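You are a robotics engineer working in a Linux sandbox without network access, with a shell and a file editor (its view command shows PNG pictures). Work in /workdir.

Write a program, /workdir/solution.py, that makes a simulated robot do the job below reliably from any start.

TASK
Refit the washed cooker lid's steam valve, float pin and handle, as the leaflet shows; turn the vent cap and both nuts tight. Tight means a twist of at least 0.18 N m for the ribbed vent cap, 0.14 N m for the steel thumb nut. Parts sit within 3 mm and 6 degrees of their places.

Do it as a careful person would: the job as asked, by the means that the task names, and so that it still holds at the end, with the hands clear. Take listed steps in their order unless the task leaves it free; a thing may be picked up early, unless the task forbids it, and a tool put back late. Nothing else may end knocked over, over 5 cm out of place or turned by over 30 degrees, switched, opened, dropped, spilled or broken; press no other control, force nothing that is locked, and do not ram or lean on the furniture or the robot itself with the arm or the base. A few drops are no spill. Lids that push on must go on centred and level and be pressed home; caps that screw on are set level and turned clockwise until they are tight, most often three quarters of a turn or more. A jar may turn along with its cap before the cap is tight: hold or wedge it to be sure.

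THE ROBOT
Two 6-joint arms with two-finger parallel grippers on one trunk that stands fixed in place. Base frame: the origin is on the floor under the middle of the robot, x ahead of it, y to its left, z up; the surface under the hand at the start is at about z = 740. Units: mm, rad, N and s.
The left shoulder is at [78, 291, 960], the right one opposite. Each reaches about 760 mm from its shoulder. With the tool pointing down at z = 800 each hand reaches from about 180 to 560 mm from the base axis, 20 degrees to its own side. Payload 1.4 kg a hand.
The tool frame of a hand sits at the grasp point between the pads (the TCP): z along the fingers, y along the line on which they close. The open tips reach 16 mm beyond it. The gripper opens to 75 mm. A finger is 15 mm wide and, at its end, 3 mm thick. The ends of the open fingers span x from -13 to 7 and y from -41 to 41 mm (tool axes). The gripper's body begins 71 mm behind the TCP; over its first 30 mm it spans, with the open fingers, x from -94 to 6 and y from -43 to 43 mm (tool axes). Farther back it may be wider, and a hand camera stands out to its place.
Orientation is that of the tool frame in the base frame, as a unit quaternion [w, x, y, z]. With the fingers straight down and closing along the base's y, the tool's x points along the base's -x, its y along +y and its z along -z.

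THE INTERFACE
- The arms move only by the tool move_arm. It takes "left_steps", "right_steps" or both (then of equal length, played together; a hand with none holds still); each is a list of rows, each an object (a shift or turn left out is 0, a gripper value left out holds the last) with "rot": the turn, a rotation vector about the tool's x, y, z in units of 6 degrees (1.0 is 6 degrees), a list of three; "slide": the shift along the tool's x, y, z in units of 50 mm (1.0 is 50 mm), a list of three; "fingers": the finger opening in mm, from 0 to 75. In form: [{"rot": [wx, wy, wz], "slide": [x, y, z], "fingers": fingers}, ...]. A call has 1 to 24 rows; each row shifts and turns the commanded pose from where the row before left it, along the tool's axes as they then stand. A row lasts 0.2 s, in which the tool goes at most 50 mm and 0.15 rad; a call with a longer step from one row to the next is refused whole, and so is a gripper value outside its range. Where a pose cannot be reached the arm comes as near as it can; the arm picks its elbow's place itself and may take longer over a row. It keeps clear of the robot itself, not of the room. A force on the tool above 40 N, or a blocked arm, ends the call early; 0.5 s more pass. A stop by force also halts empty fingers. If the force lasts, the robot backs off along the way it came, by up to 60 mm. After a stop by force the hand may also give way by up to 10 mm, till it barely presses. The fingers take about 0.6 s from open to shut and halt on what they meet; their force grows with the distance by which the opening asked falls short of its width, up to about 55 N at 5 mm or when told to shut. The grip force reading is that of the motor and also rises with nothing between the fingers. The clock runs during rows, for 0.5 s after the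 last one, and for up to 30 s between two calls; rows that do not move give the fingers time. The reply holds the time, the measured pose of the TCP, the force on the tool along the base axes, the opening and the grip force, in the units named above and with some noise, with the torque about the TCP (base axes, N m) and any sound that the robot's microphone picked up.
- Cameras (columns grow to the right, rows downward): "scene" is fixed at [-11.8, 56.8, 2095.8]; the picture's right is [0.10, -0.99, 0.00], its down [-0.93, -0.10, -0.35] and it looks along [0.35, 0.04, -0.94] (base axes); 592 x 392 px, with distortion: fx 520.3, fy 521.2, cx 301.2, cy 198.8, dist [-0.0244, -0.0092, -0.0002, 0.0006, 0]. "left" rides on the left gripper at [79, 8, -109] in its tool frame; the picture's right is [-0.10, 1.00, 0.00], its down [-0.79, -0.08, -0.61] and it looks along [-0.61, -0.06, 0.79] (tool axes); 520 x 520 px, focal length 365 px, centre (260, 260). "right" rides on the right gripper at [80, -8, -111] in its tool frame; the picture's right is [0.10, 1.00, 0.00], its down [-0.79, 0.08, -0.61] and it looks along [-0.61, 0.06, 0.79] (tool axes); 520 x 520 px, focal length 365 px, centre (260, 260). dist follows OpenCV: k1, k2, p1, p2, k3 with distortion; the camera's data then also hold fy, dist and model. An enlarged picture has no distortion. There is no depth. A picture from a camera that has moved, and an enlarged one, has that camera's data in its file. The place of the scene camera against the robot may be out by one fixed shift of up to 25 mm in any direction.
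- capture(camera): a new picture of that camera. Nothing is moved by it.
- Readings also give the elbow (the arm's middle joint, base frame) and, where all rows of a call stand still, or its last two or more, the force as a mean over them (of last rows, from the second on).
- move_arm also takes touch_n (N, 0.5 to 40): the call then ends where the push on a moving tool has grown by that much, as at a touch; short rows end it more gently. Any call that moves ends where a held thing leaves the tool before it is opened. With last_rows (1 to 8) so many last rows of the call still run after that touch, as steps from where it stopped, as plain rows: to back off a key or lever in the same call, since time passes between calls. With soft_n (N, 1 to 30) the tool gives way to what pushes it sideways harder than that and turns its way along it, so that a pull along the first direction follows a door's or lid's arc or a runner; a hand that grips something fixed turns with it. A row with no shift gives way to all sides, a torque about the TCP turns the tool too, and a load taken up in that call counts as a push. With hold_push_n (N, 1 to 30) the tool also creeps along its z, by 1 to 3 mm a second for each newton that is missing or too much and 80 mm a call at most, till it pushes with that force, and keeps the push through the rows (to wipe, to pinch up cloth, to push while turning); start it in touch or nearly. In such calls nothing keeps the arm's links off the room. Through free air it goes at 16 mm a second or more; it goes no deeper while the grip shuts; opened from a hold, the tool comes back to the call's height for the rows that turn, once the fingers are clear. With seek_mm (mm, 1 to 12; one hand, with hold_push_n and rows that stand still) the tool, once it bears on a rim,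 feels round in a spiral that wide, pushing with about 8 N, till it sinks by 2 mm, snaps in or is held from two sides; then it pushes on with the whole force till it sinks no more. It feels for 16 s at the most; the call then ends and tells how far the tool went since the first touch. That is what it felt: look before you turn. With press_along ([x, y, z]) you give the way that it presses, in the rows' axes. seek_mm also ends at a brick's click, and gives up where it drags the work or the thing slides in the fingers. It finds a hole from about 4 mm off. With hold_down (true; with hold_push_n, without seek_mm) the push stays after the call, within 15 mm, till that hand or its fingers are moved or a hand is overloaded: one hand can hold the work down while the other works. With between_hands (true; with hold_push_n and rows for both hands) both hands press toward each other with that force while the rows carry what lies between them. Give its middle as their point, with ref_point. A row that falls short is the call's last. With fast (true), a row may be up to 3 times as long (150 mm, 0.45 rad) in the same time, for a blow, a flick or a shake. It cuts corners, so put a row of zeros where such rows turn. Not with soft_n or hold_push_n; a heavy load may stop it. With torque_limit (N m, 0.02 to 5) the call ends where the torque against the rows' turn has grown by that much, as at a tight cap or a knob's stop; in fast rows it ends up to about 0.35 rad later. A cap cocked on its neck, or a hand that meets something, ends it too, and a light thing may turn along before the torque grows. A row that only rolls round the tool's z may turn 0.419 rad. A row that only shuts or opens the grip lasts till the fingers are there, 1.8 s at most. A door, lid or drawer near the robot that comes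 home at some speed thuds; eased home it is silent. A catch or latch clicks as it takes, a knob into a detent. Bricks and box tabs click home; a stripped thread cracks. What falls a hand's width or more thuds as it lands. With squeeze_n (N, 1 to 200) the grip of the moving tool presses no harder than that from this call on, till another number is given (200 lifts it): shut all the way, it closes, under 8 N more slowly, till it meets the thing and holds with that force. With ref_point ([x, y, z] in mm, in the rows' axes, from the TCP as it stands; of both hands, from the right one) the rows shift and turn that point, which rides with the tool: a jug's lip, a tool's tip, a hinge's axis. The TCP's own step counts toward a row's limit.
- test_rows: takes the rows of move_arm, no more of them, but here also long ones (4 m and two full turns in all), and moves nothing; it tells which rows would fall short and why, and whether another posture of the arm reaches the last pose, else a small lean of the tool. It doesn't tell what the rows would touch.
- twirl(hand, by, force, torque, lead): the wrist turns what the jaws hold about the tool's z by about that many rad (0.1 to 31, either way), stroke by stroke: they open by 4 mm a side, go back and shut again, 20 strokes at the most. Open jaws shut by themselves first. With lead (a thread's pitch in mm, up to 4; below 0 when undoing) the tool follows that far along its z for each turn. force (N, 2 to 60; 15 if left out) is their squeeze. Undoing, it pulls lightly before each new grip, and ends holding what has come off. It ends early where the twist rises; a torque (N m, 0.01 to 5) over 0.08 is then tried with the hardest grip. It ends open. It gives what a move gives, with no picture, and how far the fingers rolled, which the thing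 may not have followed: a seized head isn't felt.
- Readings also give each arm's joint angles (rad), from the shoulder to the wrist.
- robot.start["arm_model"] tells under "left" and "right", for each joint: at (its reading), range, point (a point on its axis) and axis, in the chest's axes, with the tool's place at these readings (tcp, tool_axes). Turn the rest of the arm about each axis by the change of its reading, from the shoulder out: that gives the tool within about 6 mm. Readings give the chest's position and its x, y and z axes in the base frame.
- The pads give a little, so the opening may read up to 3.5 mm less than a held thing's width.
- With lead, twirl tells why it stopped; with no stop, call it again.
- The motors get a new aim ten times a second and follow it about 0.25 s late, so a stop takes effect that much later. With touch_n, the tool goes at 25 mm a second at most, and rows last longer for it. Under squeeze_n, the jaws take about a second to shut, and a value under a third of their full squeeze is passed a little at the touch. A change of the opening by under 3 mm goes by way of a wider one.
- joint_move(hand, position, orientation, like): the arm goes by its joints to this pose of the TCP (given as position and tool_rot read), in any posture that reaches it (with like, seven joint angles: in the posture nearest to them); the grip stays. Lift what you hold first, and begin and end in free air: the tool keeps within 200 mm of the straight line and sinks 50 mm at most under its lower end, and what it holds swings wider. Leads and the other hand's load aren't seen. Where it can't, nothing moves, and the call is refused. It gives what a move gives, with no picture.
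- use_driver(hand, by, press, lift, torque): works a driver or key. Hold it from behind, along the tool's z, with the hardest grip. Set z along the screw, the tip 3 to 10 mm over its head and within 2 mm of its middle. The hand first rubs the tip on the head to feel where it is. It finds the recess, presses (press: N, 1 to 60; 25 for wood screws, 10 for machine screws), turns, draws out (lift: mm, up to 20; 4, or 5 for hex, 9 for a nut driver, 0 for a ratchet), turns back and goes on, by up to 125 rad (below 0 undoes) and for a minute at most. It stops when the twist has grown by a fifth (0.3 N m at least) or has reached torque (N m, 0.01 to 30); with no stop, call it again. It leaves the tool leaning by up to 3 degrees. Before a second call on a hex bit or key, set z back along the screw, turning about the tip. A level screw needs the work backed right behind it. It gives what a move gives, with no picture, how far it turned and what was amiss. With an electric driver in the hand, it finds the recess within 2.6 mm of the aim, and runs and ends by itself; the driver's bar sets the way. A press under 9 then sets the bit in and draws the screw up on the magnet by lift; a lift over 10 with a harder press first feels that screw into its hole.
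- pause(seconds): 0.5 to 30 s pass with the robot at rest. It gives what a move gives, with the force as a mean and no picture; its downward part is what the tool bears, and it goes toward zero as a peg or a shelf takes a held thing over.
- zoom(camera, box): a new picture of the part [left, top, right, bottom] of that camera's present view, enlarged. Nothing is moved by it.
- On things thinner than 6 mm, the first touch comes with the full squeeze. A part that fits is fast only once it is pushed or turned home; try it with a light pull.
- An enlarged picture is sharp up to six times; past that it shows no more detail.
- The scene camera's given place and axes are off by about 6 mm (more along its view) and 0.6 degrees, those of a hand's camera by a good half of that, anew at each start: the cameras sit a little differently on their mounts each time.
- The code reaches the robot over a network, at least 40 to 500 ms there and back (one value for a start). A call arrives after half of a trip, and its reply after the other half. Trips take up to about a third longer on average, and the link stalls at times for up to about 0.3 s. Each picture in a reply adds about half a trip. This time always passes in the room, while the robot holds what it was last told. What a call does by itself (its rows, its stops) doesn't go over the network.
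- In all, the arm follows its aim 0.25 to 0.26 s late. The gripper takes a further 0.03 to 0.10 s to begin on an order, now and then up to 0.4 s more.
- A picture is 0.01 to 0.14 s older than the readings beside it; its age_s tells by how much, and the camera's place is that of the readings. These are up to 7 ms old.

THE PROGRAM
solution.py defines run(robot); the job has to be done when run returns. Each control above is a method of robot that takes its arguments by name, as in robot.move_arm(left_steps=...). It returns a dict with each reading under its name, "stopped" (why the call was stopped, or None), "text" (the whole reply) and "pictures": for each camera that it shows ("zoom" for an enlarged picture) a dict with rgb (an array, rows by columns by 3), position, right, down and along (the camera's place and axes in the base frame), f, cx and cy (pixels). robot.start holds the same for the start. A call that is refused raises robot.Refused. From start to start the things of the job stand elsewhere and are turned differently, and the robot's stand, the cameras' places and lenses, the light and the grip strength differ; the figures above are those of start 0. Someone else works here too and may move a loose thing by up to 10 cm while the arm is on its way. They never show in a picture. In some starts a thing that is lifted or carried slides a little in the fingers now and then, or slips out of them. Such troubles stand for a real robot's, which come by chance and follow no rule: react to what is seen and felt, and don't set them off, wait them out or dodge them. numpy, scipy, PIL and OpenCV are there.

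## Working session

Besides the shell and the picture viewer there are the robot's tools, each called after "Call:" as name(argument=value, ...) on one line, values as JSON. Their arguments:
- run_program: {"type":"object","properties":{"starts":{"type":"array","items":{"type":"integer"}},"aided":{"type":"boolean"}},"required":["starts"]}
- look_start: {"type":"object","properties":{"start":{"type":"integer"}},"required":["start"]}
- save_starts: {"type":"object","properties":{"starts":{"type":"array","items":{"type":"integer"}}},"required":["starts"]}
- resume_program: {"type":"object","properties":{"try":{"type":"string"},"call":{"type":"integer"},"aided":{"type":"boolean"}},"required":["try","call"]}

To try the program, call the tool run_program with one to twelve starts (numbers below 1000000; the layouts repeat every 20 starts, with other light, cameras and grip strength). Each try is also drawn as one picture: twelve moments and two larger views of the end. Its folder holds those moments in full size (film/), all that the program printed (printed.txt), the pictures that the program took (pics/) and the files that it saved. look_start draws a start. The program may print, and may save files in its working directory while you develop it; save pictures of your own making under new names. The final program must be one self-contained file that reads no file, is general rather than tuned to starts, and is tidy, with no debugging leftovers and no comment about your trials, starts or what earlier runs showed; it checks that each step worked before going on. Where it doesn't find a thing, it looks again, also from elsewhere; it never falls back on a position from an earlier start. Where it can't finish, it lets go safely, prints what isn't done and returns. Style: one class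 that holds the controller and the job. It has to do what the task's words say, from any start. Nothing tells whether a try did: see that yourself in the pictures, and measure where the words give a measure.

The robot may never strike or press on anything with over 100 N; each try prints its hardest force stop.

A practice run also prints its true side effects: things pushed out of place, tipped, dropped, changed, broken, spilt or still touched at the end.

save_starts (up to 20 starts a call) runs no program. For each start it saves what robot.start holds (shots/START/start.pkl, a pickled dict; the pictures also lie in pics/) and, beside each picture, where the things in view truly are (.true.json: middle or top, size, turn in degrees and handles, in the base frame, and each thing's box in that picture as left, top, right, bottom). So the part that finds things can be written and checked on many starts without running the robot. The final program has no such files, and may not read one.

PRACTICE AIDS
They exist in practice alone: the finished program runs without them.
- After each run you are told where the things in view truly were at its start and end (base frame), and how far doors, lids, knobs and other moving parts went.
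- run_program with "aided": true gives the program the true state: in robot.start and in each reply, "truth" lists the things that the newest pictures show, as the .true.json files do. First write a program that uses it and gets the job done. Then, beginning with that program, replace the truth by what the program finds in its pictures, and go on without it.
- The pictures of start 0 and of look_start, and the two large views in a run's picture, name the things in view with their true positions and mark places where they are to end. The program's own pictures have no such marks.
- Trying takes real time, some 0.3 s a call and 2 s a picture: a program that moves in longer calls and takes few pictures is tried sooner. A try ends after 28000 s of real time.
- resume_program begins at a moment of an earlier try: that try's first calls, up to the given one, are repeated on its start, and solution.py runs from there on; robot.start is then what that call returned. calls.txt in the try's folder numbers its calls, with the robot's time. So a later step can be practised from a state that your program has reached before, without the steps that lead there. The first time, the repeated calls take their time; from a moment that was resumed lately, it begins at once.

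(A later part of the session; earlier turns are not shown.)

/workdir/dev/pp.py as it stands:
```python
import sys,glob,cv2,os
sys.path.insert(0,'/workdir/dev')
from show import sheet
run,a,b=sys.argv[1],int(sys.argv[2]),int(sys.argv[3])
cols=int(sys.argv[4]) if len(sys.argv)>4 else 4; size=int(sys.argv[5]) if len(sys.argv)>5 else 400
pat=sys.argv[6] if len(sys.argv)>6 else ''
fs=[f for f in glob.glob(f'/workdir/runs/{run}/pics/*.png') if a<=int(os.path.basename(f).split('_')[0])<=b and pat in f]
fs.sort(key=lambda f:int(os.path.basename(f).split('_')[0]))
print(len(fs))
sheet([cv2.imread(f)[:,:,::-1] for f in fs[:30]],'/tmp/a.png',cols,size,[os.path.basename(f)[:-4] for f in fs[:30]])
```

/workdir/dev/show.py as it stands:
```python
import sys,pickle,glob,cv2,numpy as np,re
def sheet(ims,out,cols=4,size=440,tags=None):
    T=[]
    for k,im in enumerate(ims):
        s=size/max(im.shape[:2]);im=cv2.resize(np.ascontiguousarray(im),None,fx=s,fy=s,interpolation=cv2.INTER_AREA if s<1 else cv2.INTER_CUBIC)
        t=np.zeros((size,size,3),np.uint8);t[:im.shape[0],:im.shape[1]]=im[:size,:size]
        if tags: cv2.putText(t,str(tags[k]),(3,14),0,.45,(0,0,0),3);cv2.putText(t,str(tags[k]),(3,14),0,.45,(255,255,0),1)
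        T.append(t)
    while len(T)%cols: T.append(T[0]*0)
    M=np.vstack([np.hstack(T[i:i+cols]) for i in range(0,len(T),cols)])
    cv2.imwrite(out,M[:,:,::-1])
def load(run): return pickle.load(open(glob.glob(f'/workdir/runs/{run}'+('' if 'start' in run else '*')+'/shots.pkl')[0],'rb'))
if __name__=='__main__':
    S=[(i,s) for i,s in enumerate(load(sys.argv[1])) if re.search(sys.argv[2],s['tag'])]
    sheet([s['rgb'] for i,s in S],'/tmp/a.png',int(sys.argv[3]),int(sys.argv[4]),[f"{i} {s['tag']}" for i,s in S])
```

View /tmp/a.png

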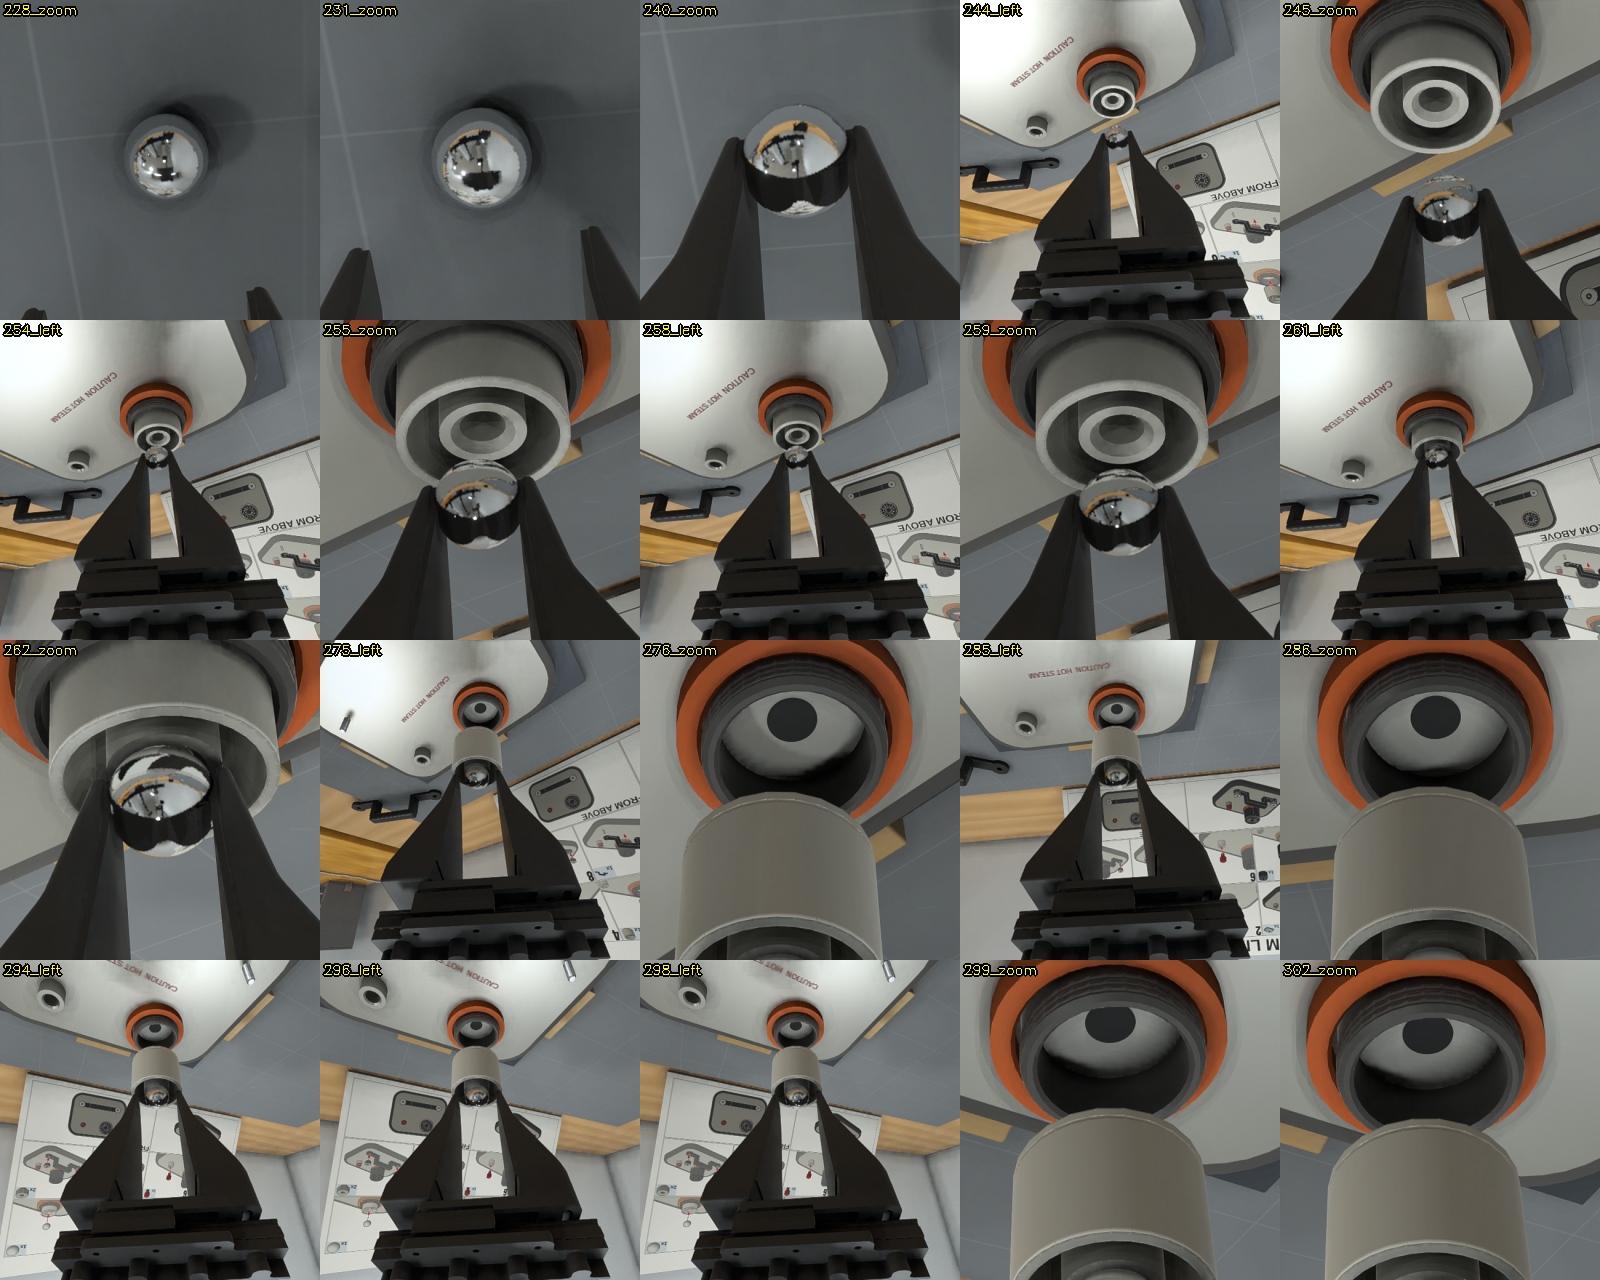

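```bash
cd /workdir; uniq -c runs/040_start209/printed.txt; ls runs/040_start209/pics | grep png | sort -n | tail -14 | tr '\n' ' '; tail -75 runs/040_start209/calls.txt | tr '\n' ';'; python3 dev/pp.py 040_start209 440 520 4 400
```

```text
      1 The vent cap stands firm against 0.85 N m
      1 Setback: the float pin is not where it was
      1 Setback: the handle is not to be seen in the fingers
     24 Setback: the handle sits badly in the fingers
      1 Done: the sealing ring, 0.7 mm and 0.2 degrees off
      1 Done: the valve body, 0.7 mm and 0.3 degrees off
      1 Done: the valve ball, 0.6 mm and 0.0 degrees off
      1 Done: the vent cap, 0.3 mm and 0.4 degrees off
      1 Done: the float pin, 0.6 mm and 1.6 degrees off
      1 Not done: the handle
      1 Not done: the left nut
      1 Not done: the right nut
470_zoom.png 475_right.png 476_zoom.png 483_right.png 484_zoom.png 489_right.png 490_zoom.png 492_right.png 493_zoom.png 502_right.png 503_zoom.png 507_zoom.png 510_zoom.png 520_zoom.png 425 780.7 s joint_move;426 782.0 s pause;427 782.4 s capture;428 782.8 s zoom;429 784.5 s joint_move;430 785.9 s move_arm;431 787.4 s move_arm;432 788.4 s joint_move;433 789.6 s move_arm;434 790.8 s move_arm;435 791.2 s capture;436 791.6 s zoom;437 793.2 s joint_move;438 794.5 s move_arm;439 795.7 s move_arm;440 796.9 s move_arm;441 797.3 s capture;442 797.7 s zoom;443 800.3 s move_arm;444 800.6 s capture;445 801.1 s zoom;446 803.9 s move_arm;447 805.5 s move_arm;448 807.3 s move_arm;449 808.9 s move_arm;450 811.6 s move_arm;451 812.6 s joint_move;452 813.9 s pause;453 814.2 s capture;454 814.7 s zoom;455 819.8 s move_arm;456 820.8 s joint_move;457 822.1 s pause;458 822.4 s zoom;459 823.9 s joint_move;460 825.8 s move_arm;461 826.1 s zoom;462 827.6 s joint_move;463 829.2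 s move_arm;464 830.2 s joint_move;465 831.6 s move_arm;466 832.9 s move_arm;467 834.1 s move_arm;468 835.4 s move_arm;469 836.7 s move_arm;470 838.9 s move_arm;471 839.2 s zoom;472 842.4 s move_arm;473 844.7 s move_arm;474 846.9 s move_arm;475 849.1 s move_arm;476 851.4 s move_arm;477 853.6 s move_arm;478 855.9 s move_arm;479 858.1 s move_arm;480 860.4 s move_arm;481 862.6 s move_arm;482 864.9 s move_arm;483 867.1 s move_arm;484 869.4 s move_arm;485 871.7 s move_arm;486 873.9 s move_arm;487 876.1 s move_arm;488 878.4 s move_arm;489 880.6 s move_arm;490 882.9 s move_arm;491 885.1 s move_arm;492 887.3 s move_arm;493 889.6 s move_arm;494 891.8 s move_arm;495 894.1 s move_arm;496 899.7 s move_arm;497 902.7 s move_arm;498 903.7 s joint_move;499 905.1 s pause;18
```

View /tmp/a.png

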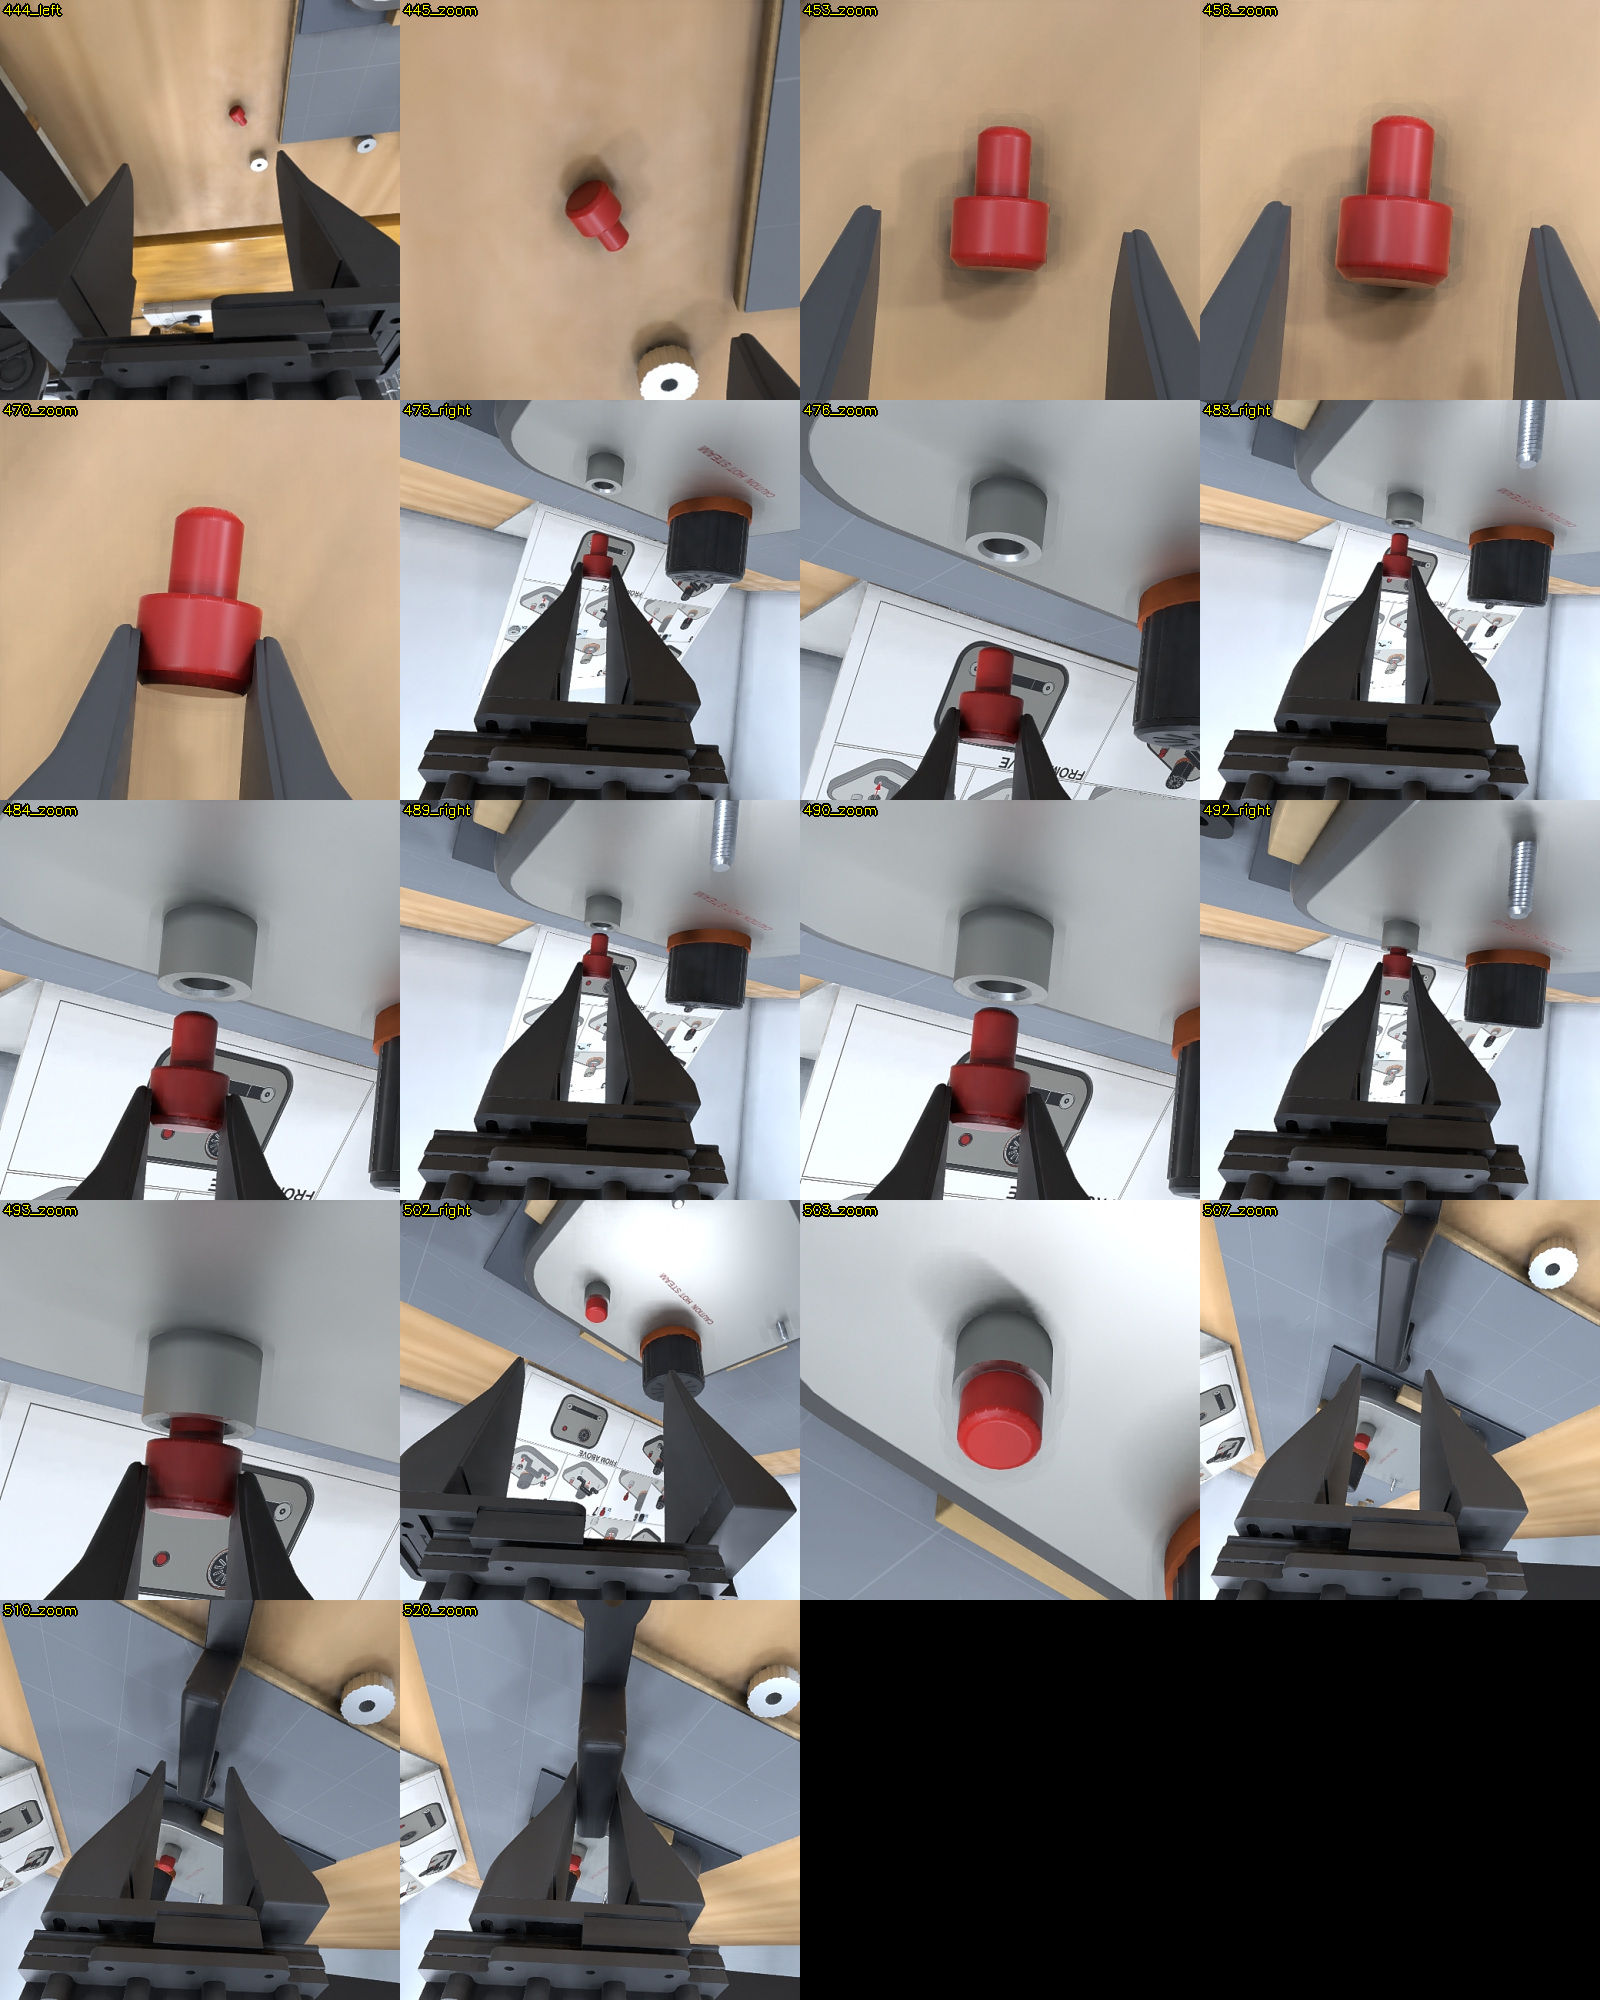

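```bash
cd /workdir; cat src/30_see.py; python3 dev/pp.py 040_start209 505 520 3 640; cat runs/040_start209/pics/520_zoom.json; cat runs/040_start209/pics/510_zoom.json
```

```text
    # Pictures, and fitting figures to their edges.

    @staticmethod
    def camera_pose(picture):
        return frame(np.array([picture['right'], picture['down'], picture['along']]).T, picture['position'])

    def shoot(self, arm, point, span):
        if point is None:
            return self.robot.capture(camera=arm.name)['pictures'][arm.name]
        lens, spot = arm.lens, apply(inv(self.tool(arm) @ arm.eye_error @ arm.mount), point)[0]
        half = float(np.clip(lens.f * span / 2 / max(spot[Z], 1), lens.size / 12, lens.size / 2))
        u, v = np.clip(lens.centre + lens.f * spot[:2] / max(spot[Z], 1), half, lens.size - half).tolist()
        return self.robot.zoom(camera=arm.name, box=[u - half, v - half, u + half, v + half])['pictures']['zoom']

    def look(self, arm, point=None, span=0.0):
        """A picture from the hand at rest: its whole view, or span mm round a point, enlarged."""
        for _ in range(4):
            picture, tool = self.shoot(arm, point, span), self.tool(arm)
            if norm((arm.read @ arm.mount)[:3, 3] - picture['position']) < 2.2:
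                break
            self.log('  moving', (arm.read @ arm.mount)[:3, 3] - picture['position'])
            self.take(self.robot.pause(seconds=0.7))
        view = Record(rgb=picture['rgb'], f=picture['f'], centre=np.array([picture['cx'], picture['cy']]) - 0.5,
                      pose=tool @ arm.eye_error @ arm.mount, tool=tool, joints=arm.joints, opening=arm.opening, maps={})
        view.mask = self.gripper_mask(view)
        return view

    @staticmethod
    def pixels(view, points):
        seen = apply(inv(view.pose), points)
        return view.centre + view.f * seen[:, :2] / np.maximum(seen[:, 2:], 1)

    def gripper_mask(self, view):
        """The part of the picture that the gripper covers."""
        hulls = [[(x, y, z) for x in (-96, 8) for y in (-62, 62) for z in (-66, -100)]]
        for side in (1, -1):
            rings = [[(x, side * (view.opening / 2 + y), z) for x in (front, back) for y in (-0.7, thick)]
                     for z, front, back, thick in FINGER]
            hulls += [lower + upper for lower, upper in zip(rings, rings[1:])]
        return self.silhouette(view, [apply(view.tool, hull) for hull in hulls])

    def silhouette(self, view, hulls, brush=7):
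        """The pixels that these hulls of points cover, painted with a brush that wide."""
        mask = np.zeros(view.rgb.shape[:2], np.uint8)
        for hull in hulls:
            cv2.fillConvexPoly(mask, cv2.convexHull(np.clip(self.pixels(view, hull), -2e4, 2e4).astype(np.int32)), 1)
        return cv2.dilate(mask, np.ones((brush, brush), np.uint8)) > 0

    @staticmethod
    def hidden(shape, points, eye):
        """Which points the figure hides from the eye; all in the figure's frame."""
        rays, covered = unit(eye - points) + 1e-12, np.zeros(len(points), bool)

        def passage(low, high):
            a, b = (low - points) / rays, (high - points) / rays
            return np.maximum(np.minimum(a, b).max(axis=1), 0), np.maximum(a, b).min(axis=1)

        for box in shape.blocks:
            core = box.half - 0.3 * box.bevel - 0.2
            enter, leave = passage(box.pose[:3, 3] - core, box.pose[:3, 3] + core)
            covered |= leave > enter
        if shape.ball:
            nearest = -(points * rays).sum(axis=1)
            covered |= (nearest > 0) & (norm(points + nearest[:, None] * rays, axis=1) < shape.ball - 0.2)
        for lathe in shape.lathes:
            radius, top = lathe.profile[:, :2].max(axis=0)
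            enter, leave = passage(lathe.origin + (-radius, -radius, lathe.floor), lathe.origin + (radius, radius, top))
            i = np.flatnonzero((leave > enter) & ~covered)
            way = enter[i, None] + (leave - enter)[i, None] * np.linspace(0, 1, 40)
            probes = points[i, None] + way[..., None] * rays[i, None] - lathe.origin
            row = np.clip((probes[..., Z] - lathe.floor) * 10 + 0.5, 0, lathe.section.shape[0] - 1)
            column = np.minimum(np.hypot(probes[..., X], probes[..., Y]) * 10 + 0.5, lathe.section.shape[1] - 1)
            covered[i] = lathe.section[row.astype(int), column.astype(int)].any(axis=1)
        return covered

    @staticmethod
    def contours(shape, eye):
        """The figure's weighted edge lines, with its silhouette as the eye sees it."""
        lines = list(shape.lines)
        if shape.ball:
            ray, ratio = unit(eye), shape.ball / norm(eye)
            across = unit(np.cross(ray, (0.3, 0.1, 1)))
            circle = arc(0, 0, shape.ball * ratio, shape.ball * np.sqrt(1 - ratio ** 2))
            lines.append((circle @ np.array([across, np.cross(ray, across), ray]), 1))
        for box in shape.blocks:
            middles = box.pose[:3, 3] + BOX_EDGES * (box.half - box.bevel)
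            runs = 1 - np.abs(BOX_EDGES)
            normals = unit(np.cross(runs, eye - middles))
            normals *= np.sign((normals * BOX_EDGES).sum(axis=1, keepdims=True))
            ends = middles + box.bevel * normals + np.multiply.outer((-1, 1), runs * (box.half - box.bevel))
            lines += zip(ends.swapaxes(0, 1), (normals * BOX_EDGES >= 0).all(axis=1))
        for lathe in shape.lathes:
            x, y, z = eye - lathe.origin
            for (r0, z0, _, weight), (r1, z1, _, _) in zip(lathe.profile, lathe.profile[1:]):
                if weight:
                    cosine = (r0 + (r1 - r0) / (z1 - z0) * (z - z0)) / max(np.hypot(x, y), 1e-6)
                    for a in np.arctan2(y, x) + np.arccos(np.clip(cosine, -1, 1)) * np.array([1, -1]):
                        flank = [(r * np.cos(a), r * np.sin(a), height) for r, height in ((r0, z0), (r1, z1))]
                        lines.append((lathe.origin + flank, weight * (abs(cosine) < 1)))
        return lines

    def edge_marks(self, view, shape, pose, gap=5, screens=()):
        """Visible edge points about gap pixels apart: their places, pixels, normals and weights.

        Points that fall together in the picture share their weight.
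        """
        eye = apply(inv(pose), view.pose[:3, 3])[0]
        stride = gap * norm(eye) / view.f
        marks = []
        for line, weight in self.contours(shape, eye):
            if not weight:
                continue
            pieces = np.diff(line, axis=0)
            way = np.r_[0, np.cumsum(norm(pieces, axis=1))]
            count = max(1, round(way[-1] / stride))
            at = (np.arange(count) + 0.5) * way[-1] / count
            i = np.searchsorted(way, at) - 1
            along = unit(pieces[i])
            marks.append(np.column_stack([line[i] + along * (at - way[i])[:, None], along, np.full(count, weight)]))
        marks = np.vstack(marks)
        places = apply(pose, marks[:, :3])
        spots = self.pixels(view, places)
        i = np.flatnonzero(((spots > 3) & (spots < len(view.rgb) - 4)).all(axis=1))
        if view.mask is not None:
            i = i[~view.mask[spots[i, 1].astype(int), spots[i, 0].astype(int)]]
        for screen, at in ((shape, pose), *screens):
            i = i[~self.hidden(screen, apply(inv(at), places[i]), apply(inv(at), view.pose[:3, 3])[0])]
        runs = self.pixels(view, places[i] + 0.1 * stride * marks[i, 3:6] @ pose[:3, :3].T) - spots[i]
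        crowding = np.exp(-3.5 * cdist(spots[i], spots[i], 'sqeuclidean') / gap ** 2).sum(axis=1)
        return places[i], spots[i], unit(runs)[:, ::-1] * (1, -1), marks[i, 6] / crowding

    @staticmethod
    def gradients(view, scale):
        """The picture's colour gradients and edge directions, shrunk by scale."""
        if scale not in view.maps:
            size = len(view.rgb) // scale
            image = np.log(view.rgb[:size * scale, :size * scale].astype(np.float32) + 25)
            image = cv2.GaussianBlur(cv2.resize(image, (size, size), interpolation=cv2.INTER_AREA), (0, 0), 1)
            dx, dy = cv2.Scharr(image, -1, 1, 0, scale=1 / 32), cv2.Scharr(image, -1, 0, 1, scale=1 / 32)
            xx, yy, xy = (dx * dx).mean(axis=2), (dy * dy).mean(axis=2), (dx * dy).mean(axis=2)
            noise = max(0.012 ** 2, 9 * float(np.median(xx + yy)))
            directions = np.dstack([xx - yy, 2 * xy]) / (xx + yy + noise)[..., None]
            view.maps[scale] = Record(dx=dx, dy=dy, noise=noise, directions=directions)
        return view.maps[scale]

    def scan(self, view, shape, pose, reach, scale, screens=()):
        """Slides the outline over the picture by up to reach pixels. Returns the best matches with their poses."""
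        places, spots, normals, weights = self.edge_marks(view, shape, pose, 3 * scale, screens)
        if len(weights) < 6:
            return [(-1.0, pose)]
        n = int(np.ceil(reach / scale))
        directions = np.pad(self.gradients(view, scale).directions, ((n + 1, n + 1), (n + 1, n + 1), (0, 0)))
        votes = np.column_stack([normals[:, 0] ** 2 - normals[:, 1] ** 2, 2 * normals[:, 0] * normals[:, 1]])
        votes = (votes * weights[:, None] / (weights.sum() + 3)).astype(np.float32)
        away = np.linspace(-1, 1, 2 * n + 1, dtype=np.float32) ** 2
        match = -0.05 * (away + away[:, None])
        for (x, y), vote in zip(np.round((spots + 0.5) / scale + 0.5).astype(int), votes):
            match += directions[y:y + 2 * n + 1, x:x + 2 * n + 1] @ vote
        peaks = np.argwhere(match == cv2.dilate(match, np.ones((5, 5), np.uint8)))
        stride = scale * apply(inv(view.pose), places)[:, Z].mean() / view.f
        return [(match[y, x], shift(*view.pose[:3, :2] @ (x - n, y - n) * stride) @ pose)
                for y, x in peaks[np.argsort(-match[tuple(peaks.T)])[:5 if shape.ball else 1]]]

    def nearest_edges(self, view, spots, normals, reach):
        """For each mark, the pixels along its normal to the likeliest edge, and how clear that edge is."""
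        scale = max(1, int(reach / 6))
        maps = self.gradients(view, scale)
        way = np.arange(-reach - scale, reach + scale + 0.01, 0.5 * scale)
        dx = dy = 0
        for aside in (-1.2 * scale, 0, 1.2 * scale):
            probes = (spots + aside * normals[:, ::-1] * (1, -1))[:, None] + way[:, None] * normals[:, None]
            probes = ((probes + 0.5) / scale - 0.5).astype(np.float32)
            dx = dx + cv2.remap(maps.dx, probes, None, cv2.INTER_LINEAR, borderMode=cv2.BORDER_REPLICATE) / 3
            dy = dy + cv2.remap(maps.dy, probes, None, cv2.INTER_LINEAR, borderMode=cv2.BORDER_REPLICATE) / 3
        across = ((dx * normals[:, None, :1] + dy * normals[:, None, 1:]) ** 2).mean(axis=2)
        along = (dx * dx + dy * dy).mean(axis=2) - across
        strength = np.sqrt(across)
        before, here, after = strength[:, :-2], strength[:, 1:-1], strength[:, 2:]
        at = way[1:-1] + 0.25 * scale * (before - after) / np.minimum(before - 2 * here + after, -1e-9)
        clear = (np.maximum(across - 3 * along, 0) / (across + maps.noise / 2))[:, 1:-1]
        clear *= (here > before) & (here >= after)
        rank = clear * (1 + here / (here.max(axis=1, keepdims=True) + 1e-9)) * np.exp(-0.5 * (at / (0.6 * reach)) ** 2)
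        best = np.arange(len(spots)), rank.argmax(axis=1)
        return np.clip(at[best], -2 * reach, 2 * reach), clear[best]

    def refine(self, sights, pose, guess, spread, screens=(), reaches=(12, 8, 5, 3, 2, 2)):
        """Draws a pose onto the edges in (view, figure) pairs, held by a guess with that spread.

        The fit's score is the share of the outline that lies on edges; its evidence also grows with the outline.
        """
        prior = np.diag(1 / np.square(spread))
        for reach in reaches:
            rows = []
            for view, shape in sights:
                places, spots, normals, weights = self.edge_marks(view, shape, pose, 5, screens)
                if len(weights) > 2:
                    seen = apply(inv(view.pose), places)
                    pull = np.column_stack([normals, -(normals * seen[:, :2]).sum(axis=1) / seen[:, Z]])
                    pull = pull * view.f / seen[:, 2:] @ view.pose[:3, :3].T
                    rows.append(np.column_stack([np.cross(places - pose[:3, 3], pull), pull, weights,
                                                 *self.nearest_edges(view, spots, normals, reach)]))
            if not rows:
                return Record(pose=pose, score=0.0, marks=0.0, evidence=-np.inf, certainty=prior)
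            rows = np.vstack(rows)
            slopes, (weights, misses, clear) = rows[:, :6], rows[:, 6:].T
            astray, step = offset(guess, pose), np.zeros(6)
            for width in (0.8, 0.5, 0.35, 0.35):
                trust = weights * clear / (1 + ((misses - slopes @ step) / (width * reach)) ** 2) ** 2 / reach ** 2
                certainty = (slopes * trust[:, None]).T @ slopes + prior
                step = np.linalg.solve(certainty, slopes.T @ (trust * misses) - prior @ astray)
            pose = nudge(pose, step)
        hits = weights * clear * np.exp(-0.5 * ((misses - slopes @ step) / 1.2) ** 2)
        return Record(pose=pose, score=hits.sum() / (weights.sum() + 3), marks=weights.sum(),
                      evidence=(hits - 0.35 * weights).sum(), certainty=certainty)

    def locate(self, view, shape, guesses, spread, tries=1, screens=(), reach=None, keep=2):
        """The best fit of a figure near any of the guessed poses, each also tried turned at random."""
        found = []
        for guess in guesses:
            ray = guess[:3, 3] - view.pose[:3, 3]
            pixels = (reach or 2.5 * max(spread[3:])) * view.f * norm(ray) / (ray @ view.pose[:3, Z]) ** 2
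            scale = int(np.clip(pixels / 25, 2, 5))
            for k in range(tries):
                step = self.random.normal(size=6) * spread * (k > 0)
                step[3:] = unit(ray) * (unit(ray) @ step[3:])
                matches = self.scan(view, shape, nudge(guess, step), min(pixels, 260), scale, screens)
                found += [(*match, guess) for match in matches]
        best = sorted(found, key=lambda match: -match[0])[:20 if shape.ball else keep]
        fits = [self.refine([(view, shape)], pose, guess, spread, screens) for _, pose, guess in best]
        return max(fits, key=lambda fit: fit.evidence)

    def polish(self, view, part, fit, screens=()):
        """A middling fit may have caught the wrong edges, so it is tried again from poses round about."""
        if not 0.42 < fit.score / part.clarity < 0.8:
            return fit
        again = self.locate(view, part.shape, [fit.pose], self.spread(5, 9), 20, screens, reach=6, keep=6)
        return again if again.score > fit.score + 0.08 else fit

    @staticmethod
    def spread(degrees, mm):
        return np.r_[np.broadcast_to(degrees, 3) * DEG, np.broadcast_to(mm, 3)]

3
{"position": [591.0, -254.0, 902.7], "right": [-0.848, -0.346, -0.4014], "down": [-0.5223, 0.4168, 0.744], "along": [-0.0901, 0.8406, -0.5342], "f": 364.8, "cx": 260.0, "cy": 260.0, "age_s": 0.038}{"position": [586.8, -257.1, 897.4], "right": [-0.8381, -0.3505, -0.4181], "down": [-0.5382, 0.4068, 0.7381], "along": [-0.0886, 0.8436, -0.5296], "f": 364.8, "cx": 260.0, "cy": 260.0, "age_s": 0.039}
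```

View /tmp/a.png

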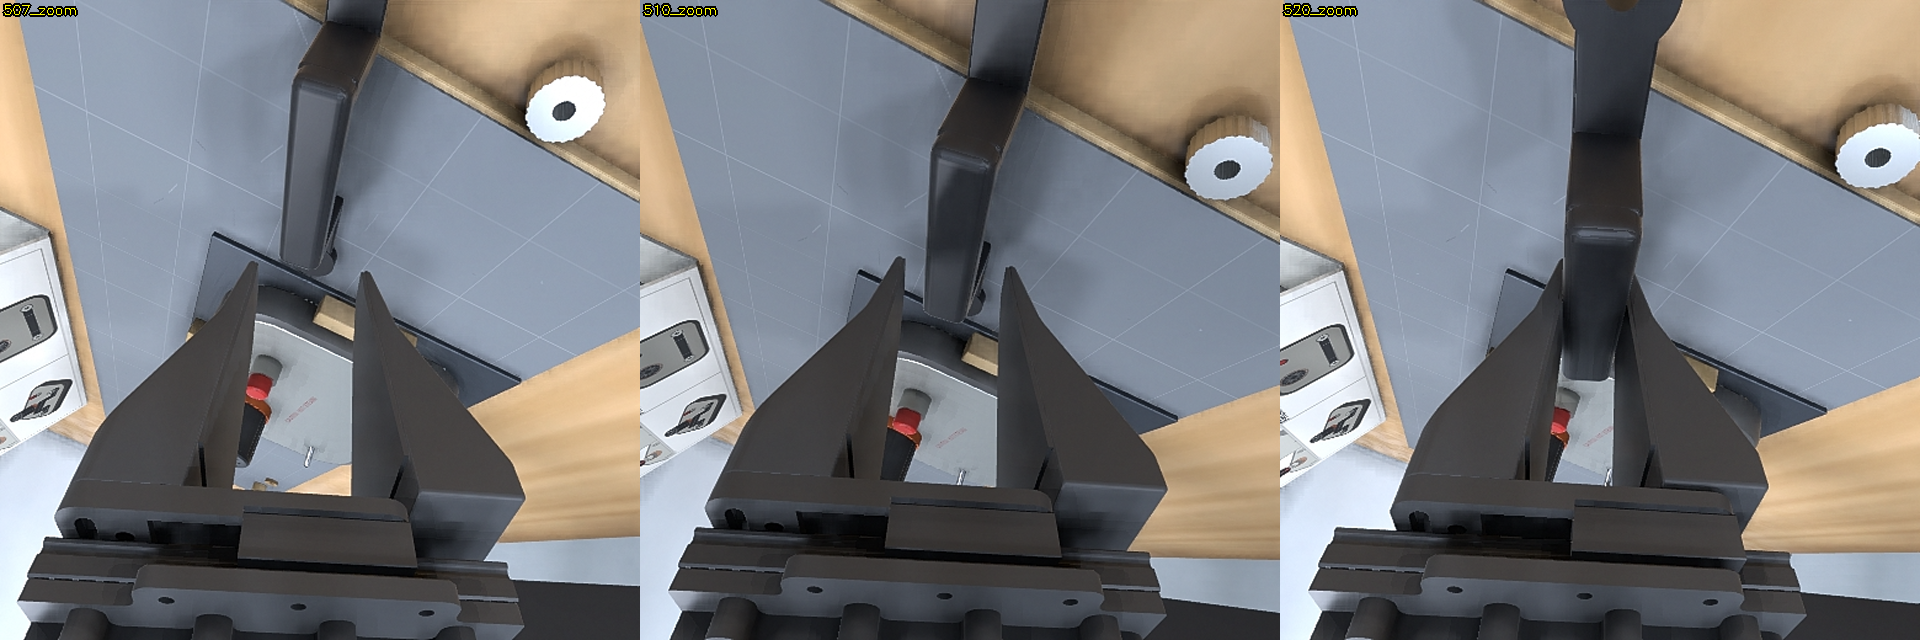

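```bash
cd /workdir; cat dev/pl2.py; cat dev/t_f.py; cat build.sh; cat /tmp/ed.py; ls shots | tr '\n' ' '; ls runs/040_start209/film; sed -n 1,200p dev/mock.py
```

```text
# pl2.py N.. : planner with the poses found in run 031 where they agree with the truth
import sys,pickle,time,glob;sys.path.insert(0,'/workdir/dev');sys.path.insert(0,'/workdir')
from core import *
import core,truthinit
np.set_printoptions(precision=2,suppress=True,linewidth=200)
def ht(T): return f"h{np.arctan2(-T[0,1],T[1,1])/DEG:.0f} t{np.arctan2(np.cross(T[:3,1],[0,0,1])@T[:3,2],-T[2,2])/DEG:.0f}"+(f" c{np.arcsin(T[2,1])/DEG:.0f}" if abs(T[2,1])>.1 else '')
def setup(n):
    s=LidFitter(Record(start=pickle.load(open(f'/workdir/shots/{n}/start.pkl','rb'))));s.lid=shift(*truthinit.LIDS[n],PLATE_Z);truthinit.init(s,vars(core),n)
    for p in s.parts:
        c=apply(p.pose,p.middle)[0];g=s.ground_under(c[None])[0];p.pose=shift(0,0,max(0,g-apply(p.pose,p.points)[:,2].min()))@p.pose
    for d in glob.glob('/workdir/runs/03[1-9]_start*'):
        if int(d.split('start')[1])%20!=n: continue
        for f in glob.glob(d+'/state_*.pkl'):
            st=pickle.load(open(f,'rb'))
            if st['tag'] not in('found','sealing ring'): continue
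            for p in s.parts:
                for q in st['parts']:
                    if q['pose'] is None or q['name'].split()[-1]!=p.kind: continue
                    e=apply(p.pose,p.middle)[0]-apply(q['pose'],p.middle)[0]
                    if norm(e[:2])<28 and abs(e[2])<3 and abs(lean(q['pose'])-lean(p.pose))<(.6 if p.kind in('ring','cap','body') else .2): p.pose=shift(*e[:2],0)@q['pose']
    import os
    if os.environ.get('PITCH'):
        for a in s.arms: a.errors[3]=float(os.environ['PITCH'])*DEG;a.errors[15:]-=s.drift(a)
    else:
      for f in sorted(glob.glob('/workdir/runs/03[1-9]_start*/state_*.pkl'))[::-1]:
        if int(f.split('start')[1].split('/')[0])%20==n:
            for a,b in zip(s.arms,pickle.load(open(f,'rb'))['arms']): a.errors=b.errors;a.errors[15:]-=s.drift(a)
            break
    return s
def story(s,p,show=False):
    o=[]
    for k in range(5):
        try: m=s.plan(p)
        except Setback as e: o.append(f'FAIL@{p.pose[:3,3].round()} l{lean(p.pose)/DEG:.0f} ax{p.pose[:3,2].round(1)}');break
        G=m.grasp;L=[l for l in p.likenesses if np.abs(p.grasps-inv(l)@G).max(axis=(1,2)).min()<1e-6][0];g=inv(L)@G
        r=s.ratings(m.arm,p,m.end.poses@g,np.array(m.width),4)-m.end.costs;E=m.end.poses[r.argmax()]
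        if show or m.value<-1.8 or not m.final or o: o.append(f"{m.arm.name[0]} {m.value:.1f} w{m.width:.0f}+{m.gap} {ht(p.pose@m.grasp)}>{ht(E@g)}"+('' if m.final else f" @{E[0,3]:.0f},{E[1,3]:.0f},{lean(E)/DEG:.0f}"))
        if m.final: break
        p.pose=m.end.poses[len(p.leans)//2]
    p.pose=s.lid@p.seat
    if p.twist:
        s.log=lambda *a:o.append(f'stroke {a[1][0]} {a[2]} t{a[4]}') if a[2]<100 else 0
        try: s.plan_stroke(p)
        except Setback: o.append('NOSTROKE')
    return o
if __name__=='__main__':
  for n in map(int,sys.argv[1:]):
    s=setup(n);out=[];t0=time.time()
    for p in s.parts:
        o=story(s,p)
        if o: out.append(p.name.split()[-1]+': '+' / '.join(o))
    print(n,f'{time.time()-t0:.0f}s',' | '.join(out),flush=True)


import time,sys,os,re,traceback; sys.path.insert(0,'/workdir/dev')
import devmix
MAXSET,MAXT=10,5200
def run(robot):
    class F(devmix.make(LidFitter,globals())):
        def advance(s,part):
            s.step=part.name;s.save_state(part.name);s.log('cpu',round(time.process_time()));super().advance(part)
        def log(s,*a):
            super().log(*a)
            s.nset=getattr(s,'nset',0)+(a[0]=='SETBACK')
            if not getattr(s,'over',0) and (a[0]=='SETBACK' and s.nset>MAXSET or time.time()-s.t0>MAXT): s.over=1;raise TimeoutError('dev limit')
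        def travel(s,*a): s.log('   steer travel');return super().travel(*a)
        def steer(s,*a):
            try: return super().steer(*a)
            except Setback: s.log('TEXT',repr(s.reply['text']));raise
        def calibrate(s,arm): s.step='cal';super().calibrate(arm)
        def search(s): s.step='search';super().search();s.log('searched')
        def pick(s,part): s.step=part.name+' pick';return super().pick(part)
        def insert(s,arm): s.step=arm.held.name+' insert';return super().insert(arm)
        def inspect(s,part): s.step=part.name+' inspect';return super().inspect(part)
        def screw(s,part): s.step=part.name+' screw';return super().screw(part)
        def set_down(s,arm,*a): s.step=arm.held.name+' down';return super().set_down(arm,*a)
    s=F(robot);s.resume()
    try: s.run();s.log('END',[p.name for p in s.unfinished()],'cpu',round(time.process_time()))
    except Exception: s.log(traceback.format_exc())
    finally: s.flush()
#!/bin/bash
# build.sh: solution.py is the clean program (log lines stripped). build.sh TAIL: core with log lines plus a dev tail.
cd /workdir; cat src/[0-9]*.py > logged.py; grep -v '^ *self\.log(' logged.py > clean.py
sed 's/^    """The controller and the job."""$/&\n\n    def log(self, *words):\n        pass/' logged.py > core.py
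if [ -n "$1" ]; then cat core.py "$1" > solution.py; else cp clean.py solution.py; fi
python3 -c "import solution, core, clean" && wc -l clean.py
import re
def sub(f,a,b,n=1):
    p='/workdir/src/'+f;s=open(p).read();assert s.count(a)>=1 and (n==0 or s.count(a)==n),(f,a,s.count(a));open(p,'w').write(s.replace(a,b))
0 1 10 11 12 13 14 15 16 17 18 19 2 3 4 5 6 7 8 9 00_0s.png
01_37s.png
02_71s.png
03_113s.png
04_155s.png
05_231s.png
06_290s.png
07_403s.png
08_498s.png
09_693s.png
10_812s.png
11_905s.png
# mock.py RUN_startN [fail rate]: the job's logic on an ideal robot, from the parts as found
import sys,glob,pickle,time,collections;sys.path.insert(0,'/workdir/dev');sys.path.insert(0,'/workdir')
from core import *
import core
np.set_printoptions(precision=2,suppress=True,linewidth=200)
class Fake:
    class Refused(Exception): pass
    def __init__(r):
        r.start=pickle.load(open('/workdir/shots/0/start.pkl','rb'));r.st=dict(r.start,stopped=None);r.n=collections.Counter();r.rows=0;r.T={};r.low=[];r.width=0
    def out(r):
        for h,T in r.T.items(): r.st[h+'_position']=T[:3,3].tolist();r.st[h+'_tool_rot']=np.roll(Rotation.from_matrix(T[:3,:3]).as_quat(),1).tolist()
        return dict(r.st)
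    def move_arm(r,left_steps=None,right_steps=None,**k):
        h='left' if left_steps else 'right';r.n['move']+=1;r.st['stopped']=None;s=r.s;arm=next(a for a in s.arms if a.name==h)
        rows=left_steps or right_steps;r.rows+=len(rows);assert len(rows)<=24
        for w in rows:
            a,b=np.array(w['rot'])*6*DEG,np.array(w['slide'])*50
            assert norm(a)<=.15 and norm(b)<=50,(a,b)
            r.T[h]=r.T[h]@nudge(np.eye(4),np.r_[a,b])
            if 'fingers' in w: r.st[h+'_opening']=w['fingers'] or r.width-1
            P=s.true_pose(arm,s.inverse(arm,r.T[h]));c=s.clearance(P[None],r.st[h+'_opening'],s.cur)[0]
            if c<-1: r.low.append((s.cur.name,round(float(c),1)));c<-4 and print("  low",s.cur.name,round(float(c),1),P[:3,3].round(),apply(P,(85,0,-117))[0].round(),r.st[h+"_opening"])
        r.st[h+'_moment']=[0,0,0]
        if 'torque_limit' in k:
            s.cur.done=getattr(s.cur,'done',0)+len(rows)*7.5
            if s.cur.done>s.cur.turns*360: r.st['stopped']='torque grew'
        elif r.st[h+'_opening']<r.width and getattr(s.cur,'done',0)>getattr(s.cur,'turns',9)*360: r.st[h+'_moment']=[0,0,.5]
        return r.out()
    def pause(r,**k): r.n['pause']+=1;r.st['stopped']=None;return r.out()
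    def joint_move(r,**k): r.n['joint']+=1;r.st['stopped']=None;return r.out()
    def pic(r,c): r.n['pic']+=1;a=next(a for a in r.s.arms if a.name==c);return dict(r.start['pictures'][c],position=(a.read@a.mount)[:3,3])
    def capture(r,camera): return dict(pictures={camera:r.pic(camera)})
    def zoom(r,camera,box): return dict(pictures={'zoom':r.pic(camera)})
class M(LidFitter):
    def log(s,*a):
        if a[0] in SHOW: print(*a)
    def locate(s,view,shape,guesses,*a,**k):
        g=min(guesses,key=lambda g:g[2,3]);return Record(pose=g,score=.8 if s.random.random()>RATE else .1,marks=100,evidence=1)
    def refine(s,sights,pose,*a,**k): return Record(pose=pose,score=.8,marks=100)
    def clamp(s,arm,part,width): s.robot.width=width;super().clamp(arm,part,width)
    def advance(s,part): s.cur=part;s.was=part.pose;super().advance(part)
    def set_down(s,arm,poses,costs):
        p=arm.held;s.was=poses[len(p.leans)//2] if len(poses)==len(p.leans)*len(p.likenesses) else poses[0];super().set_down(arm,poses,costs)
    def search(s):
        for p in s.missing(): p.pose=s.was
SHOW=sys.argv[3].split(',') if len(sys.argv)>3 else ('PLAN','STROKE');RATE=float(sys.argv[2]) if len(sys.argv)>2 else 0
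for d in sorted(glob.glob(f'/workdir/runs/{sys.argv[1]}')):
    st=next(st for st in (pickle.load(open(f,'rb')) for f in glob.glob(d+'/state_*.pkl')) if st['tag'] in('found','sealing ring'))
    if any(q['pose'] is None for q in st['parts']): print(d,'incomplete');continue
    r=Fake();s=r.s=M(r);s.lid=st['lid'];s.worker=s.arms[0];t0=time.process_time()
    for a,b in zip(s.arms,st['arms']): a.errors=b.errors;a.eye_error=b.eye_error;a.calibrated=True;r.T[a.name]=a.read
    for p,q in zip(s.parts,st['parts']): p.pose=q['pose']
    print('==',d[-12:]);s.run();print(dict(r.n),r.rows,'rows; cpu',round(time.process_time()-t0),'low',{k:min(c for n,c in r.low if n==k) for k,_ in r.low})
```

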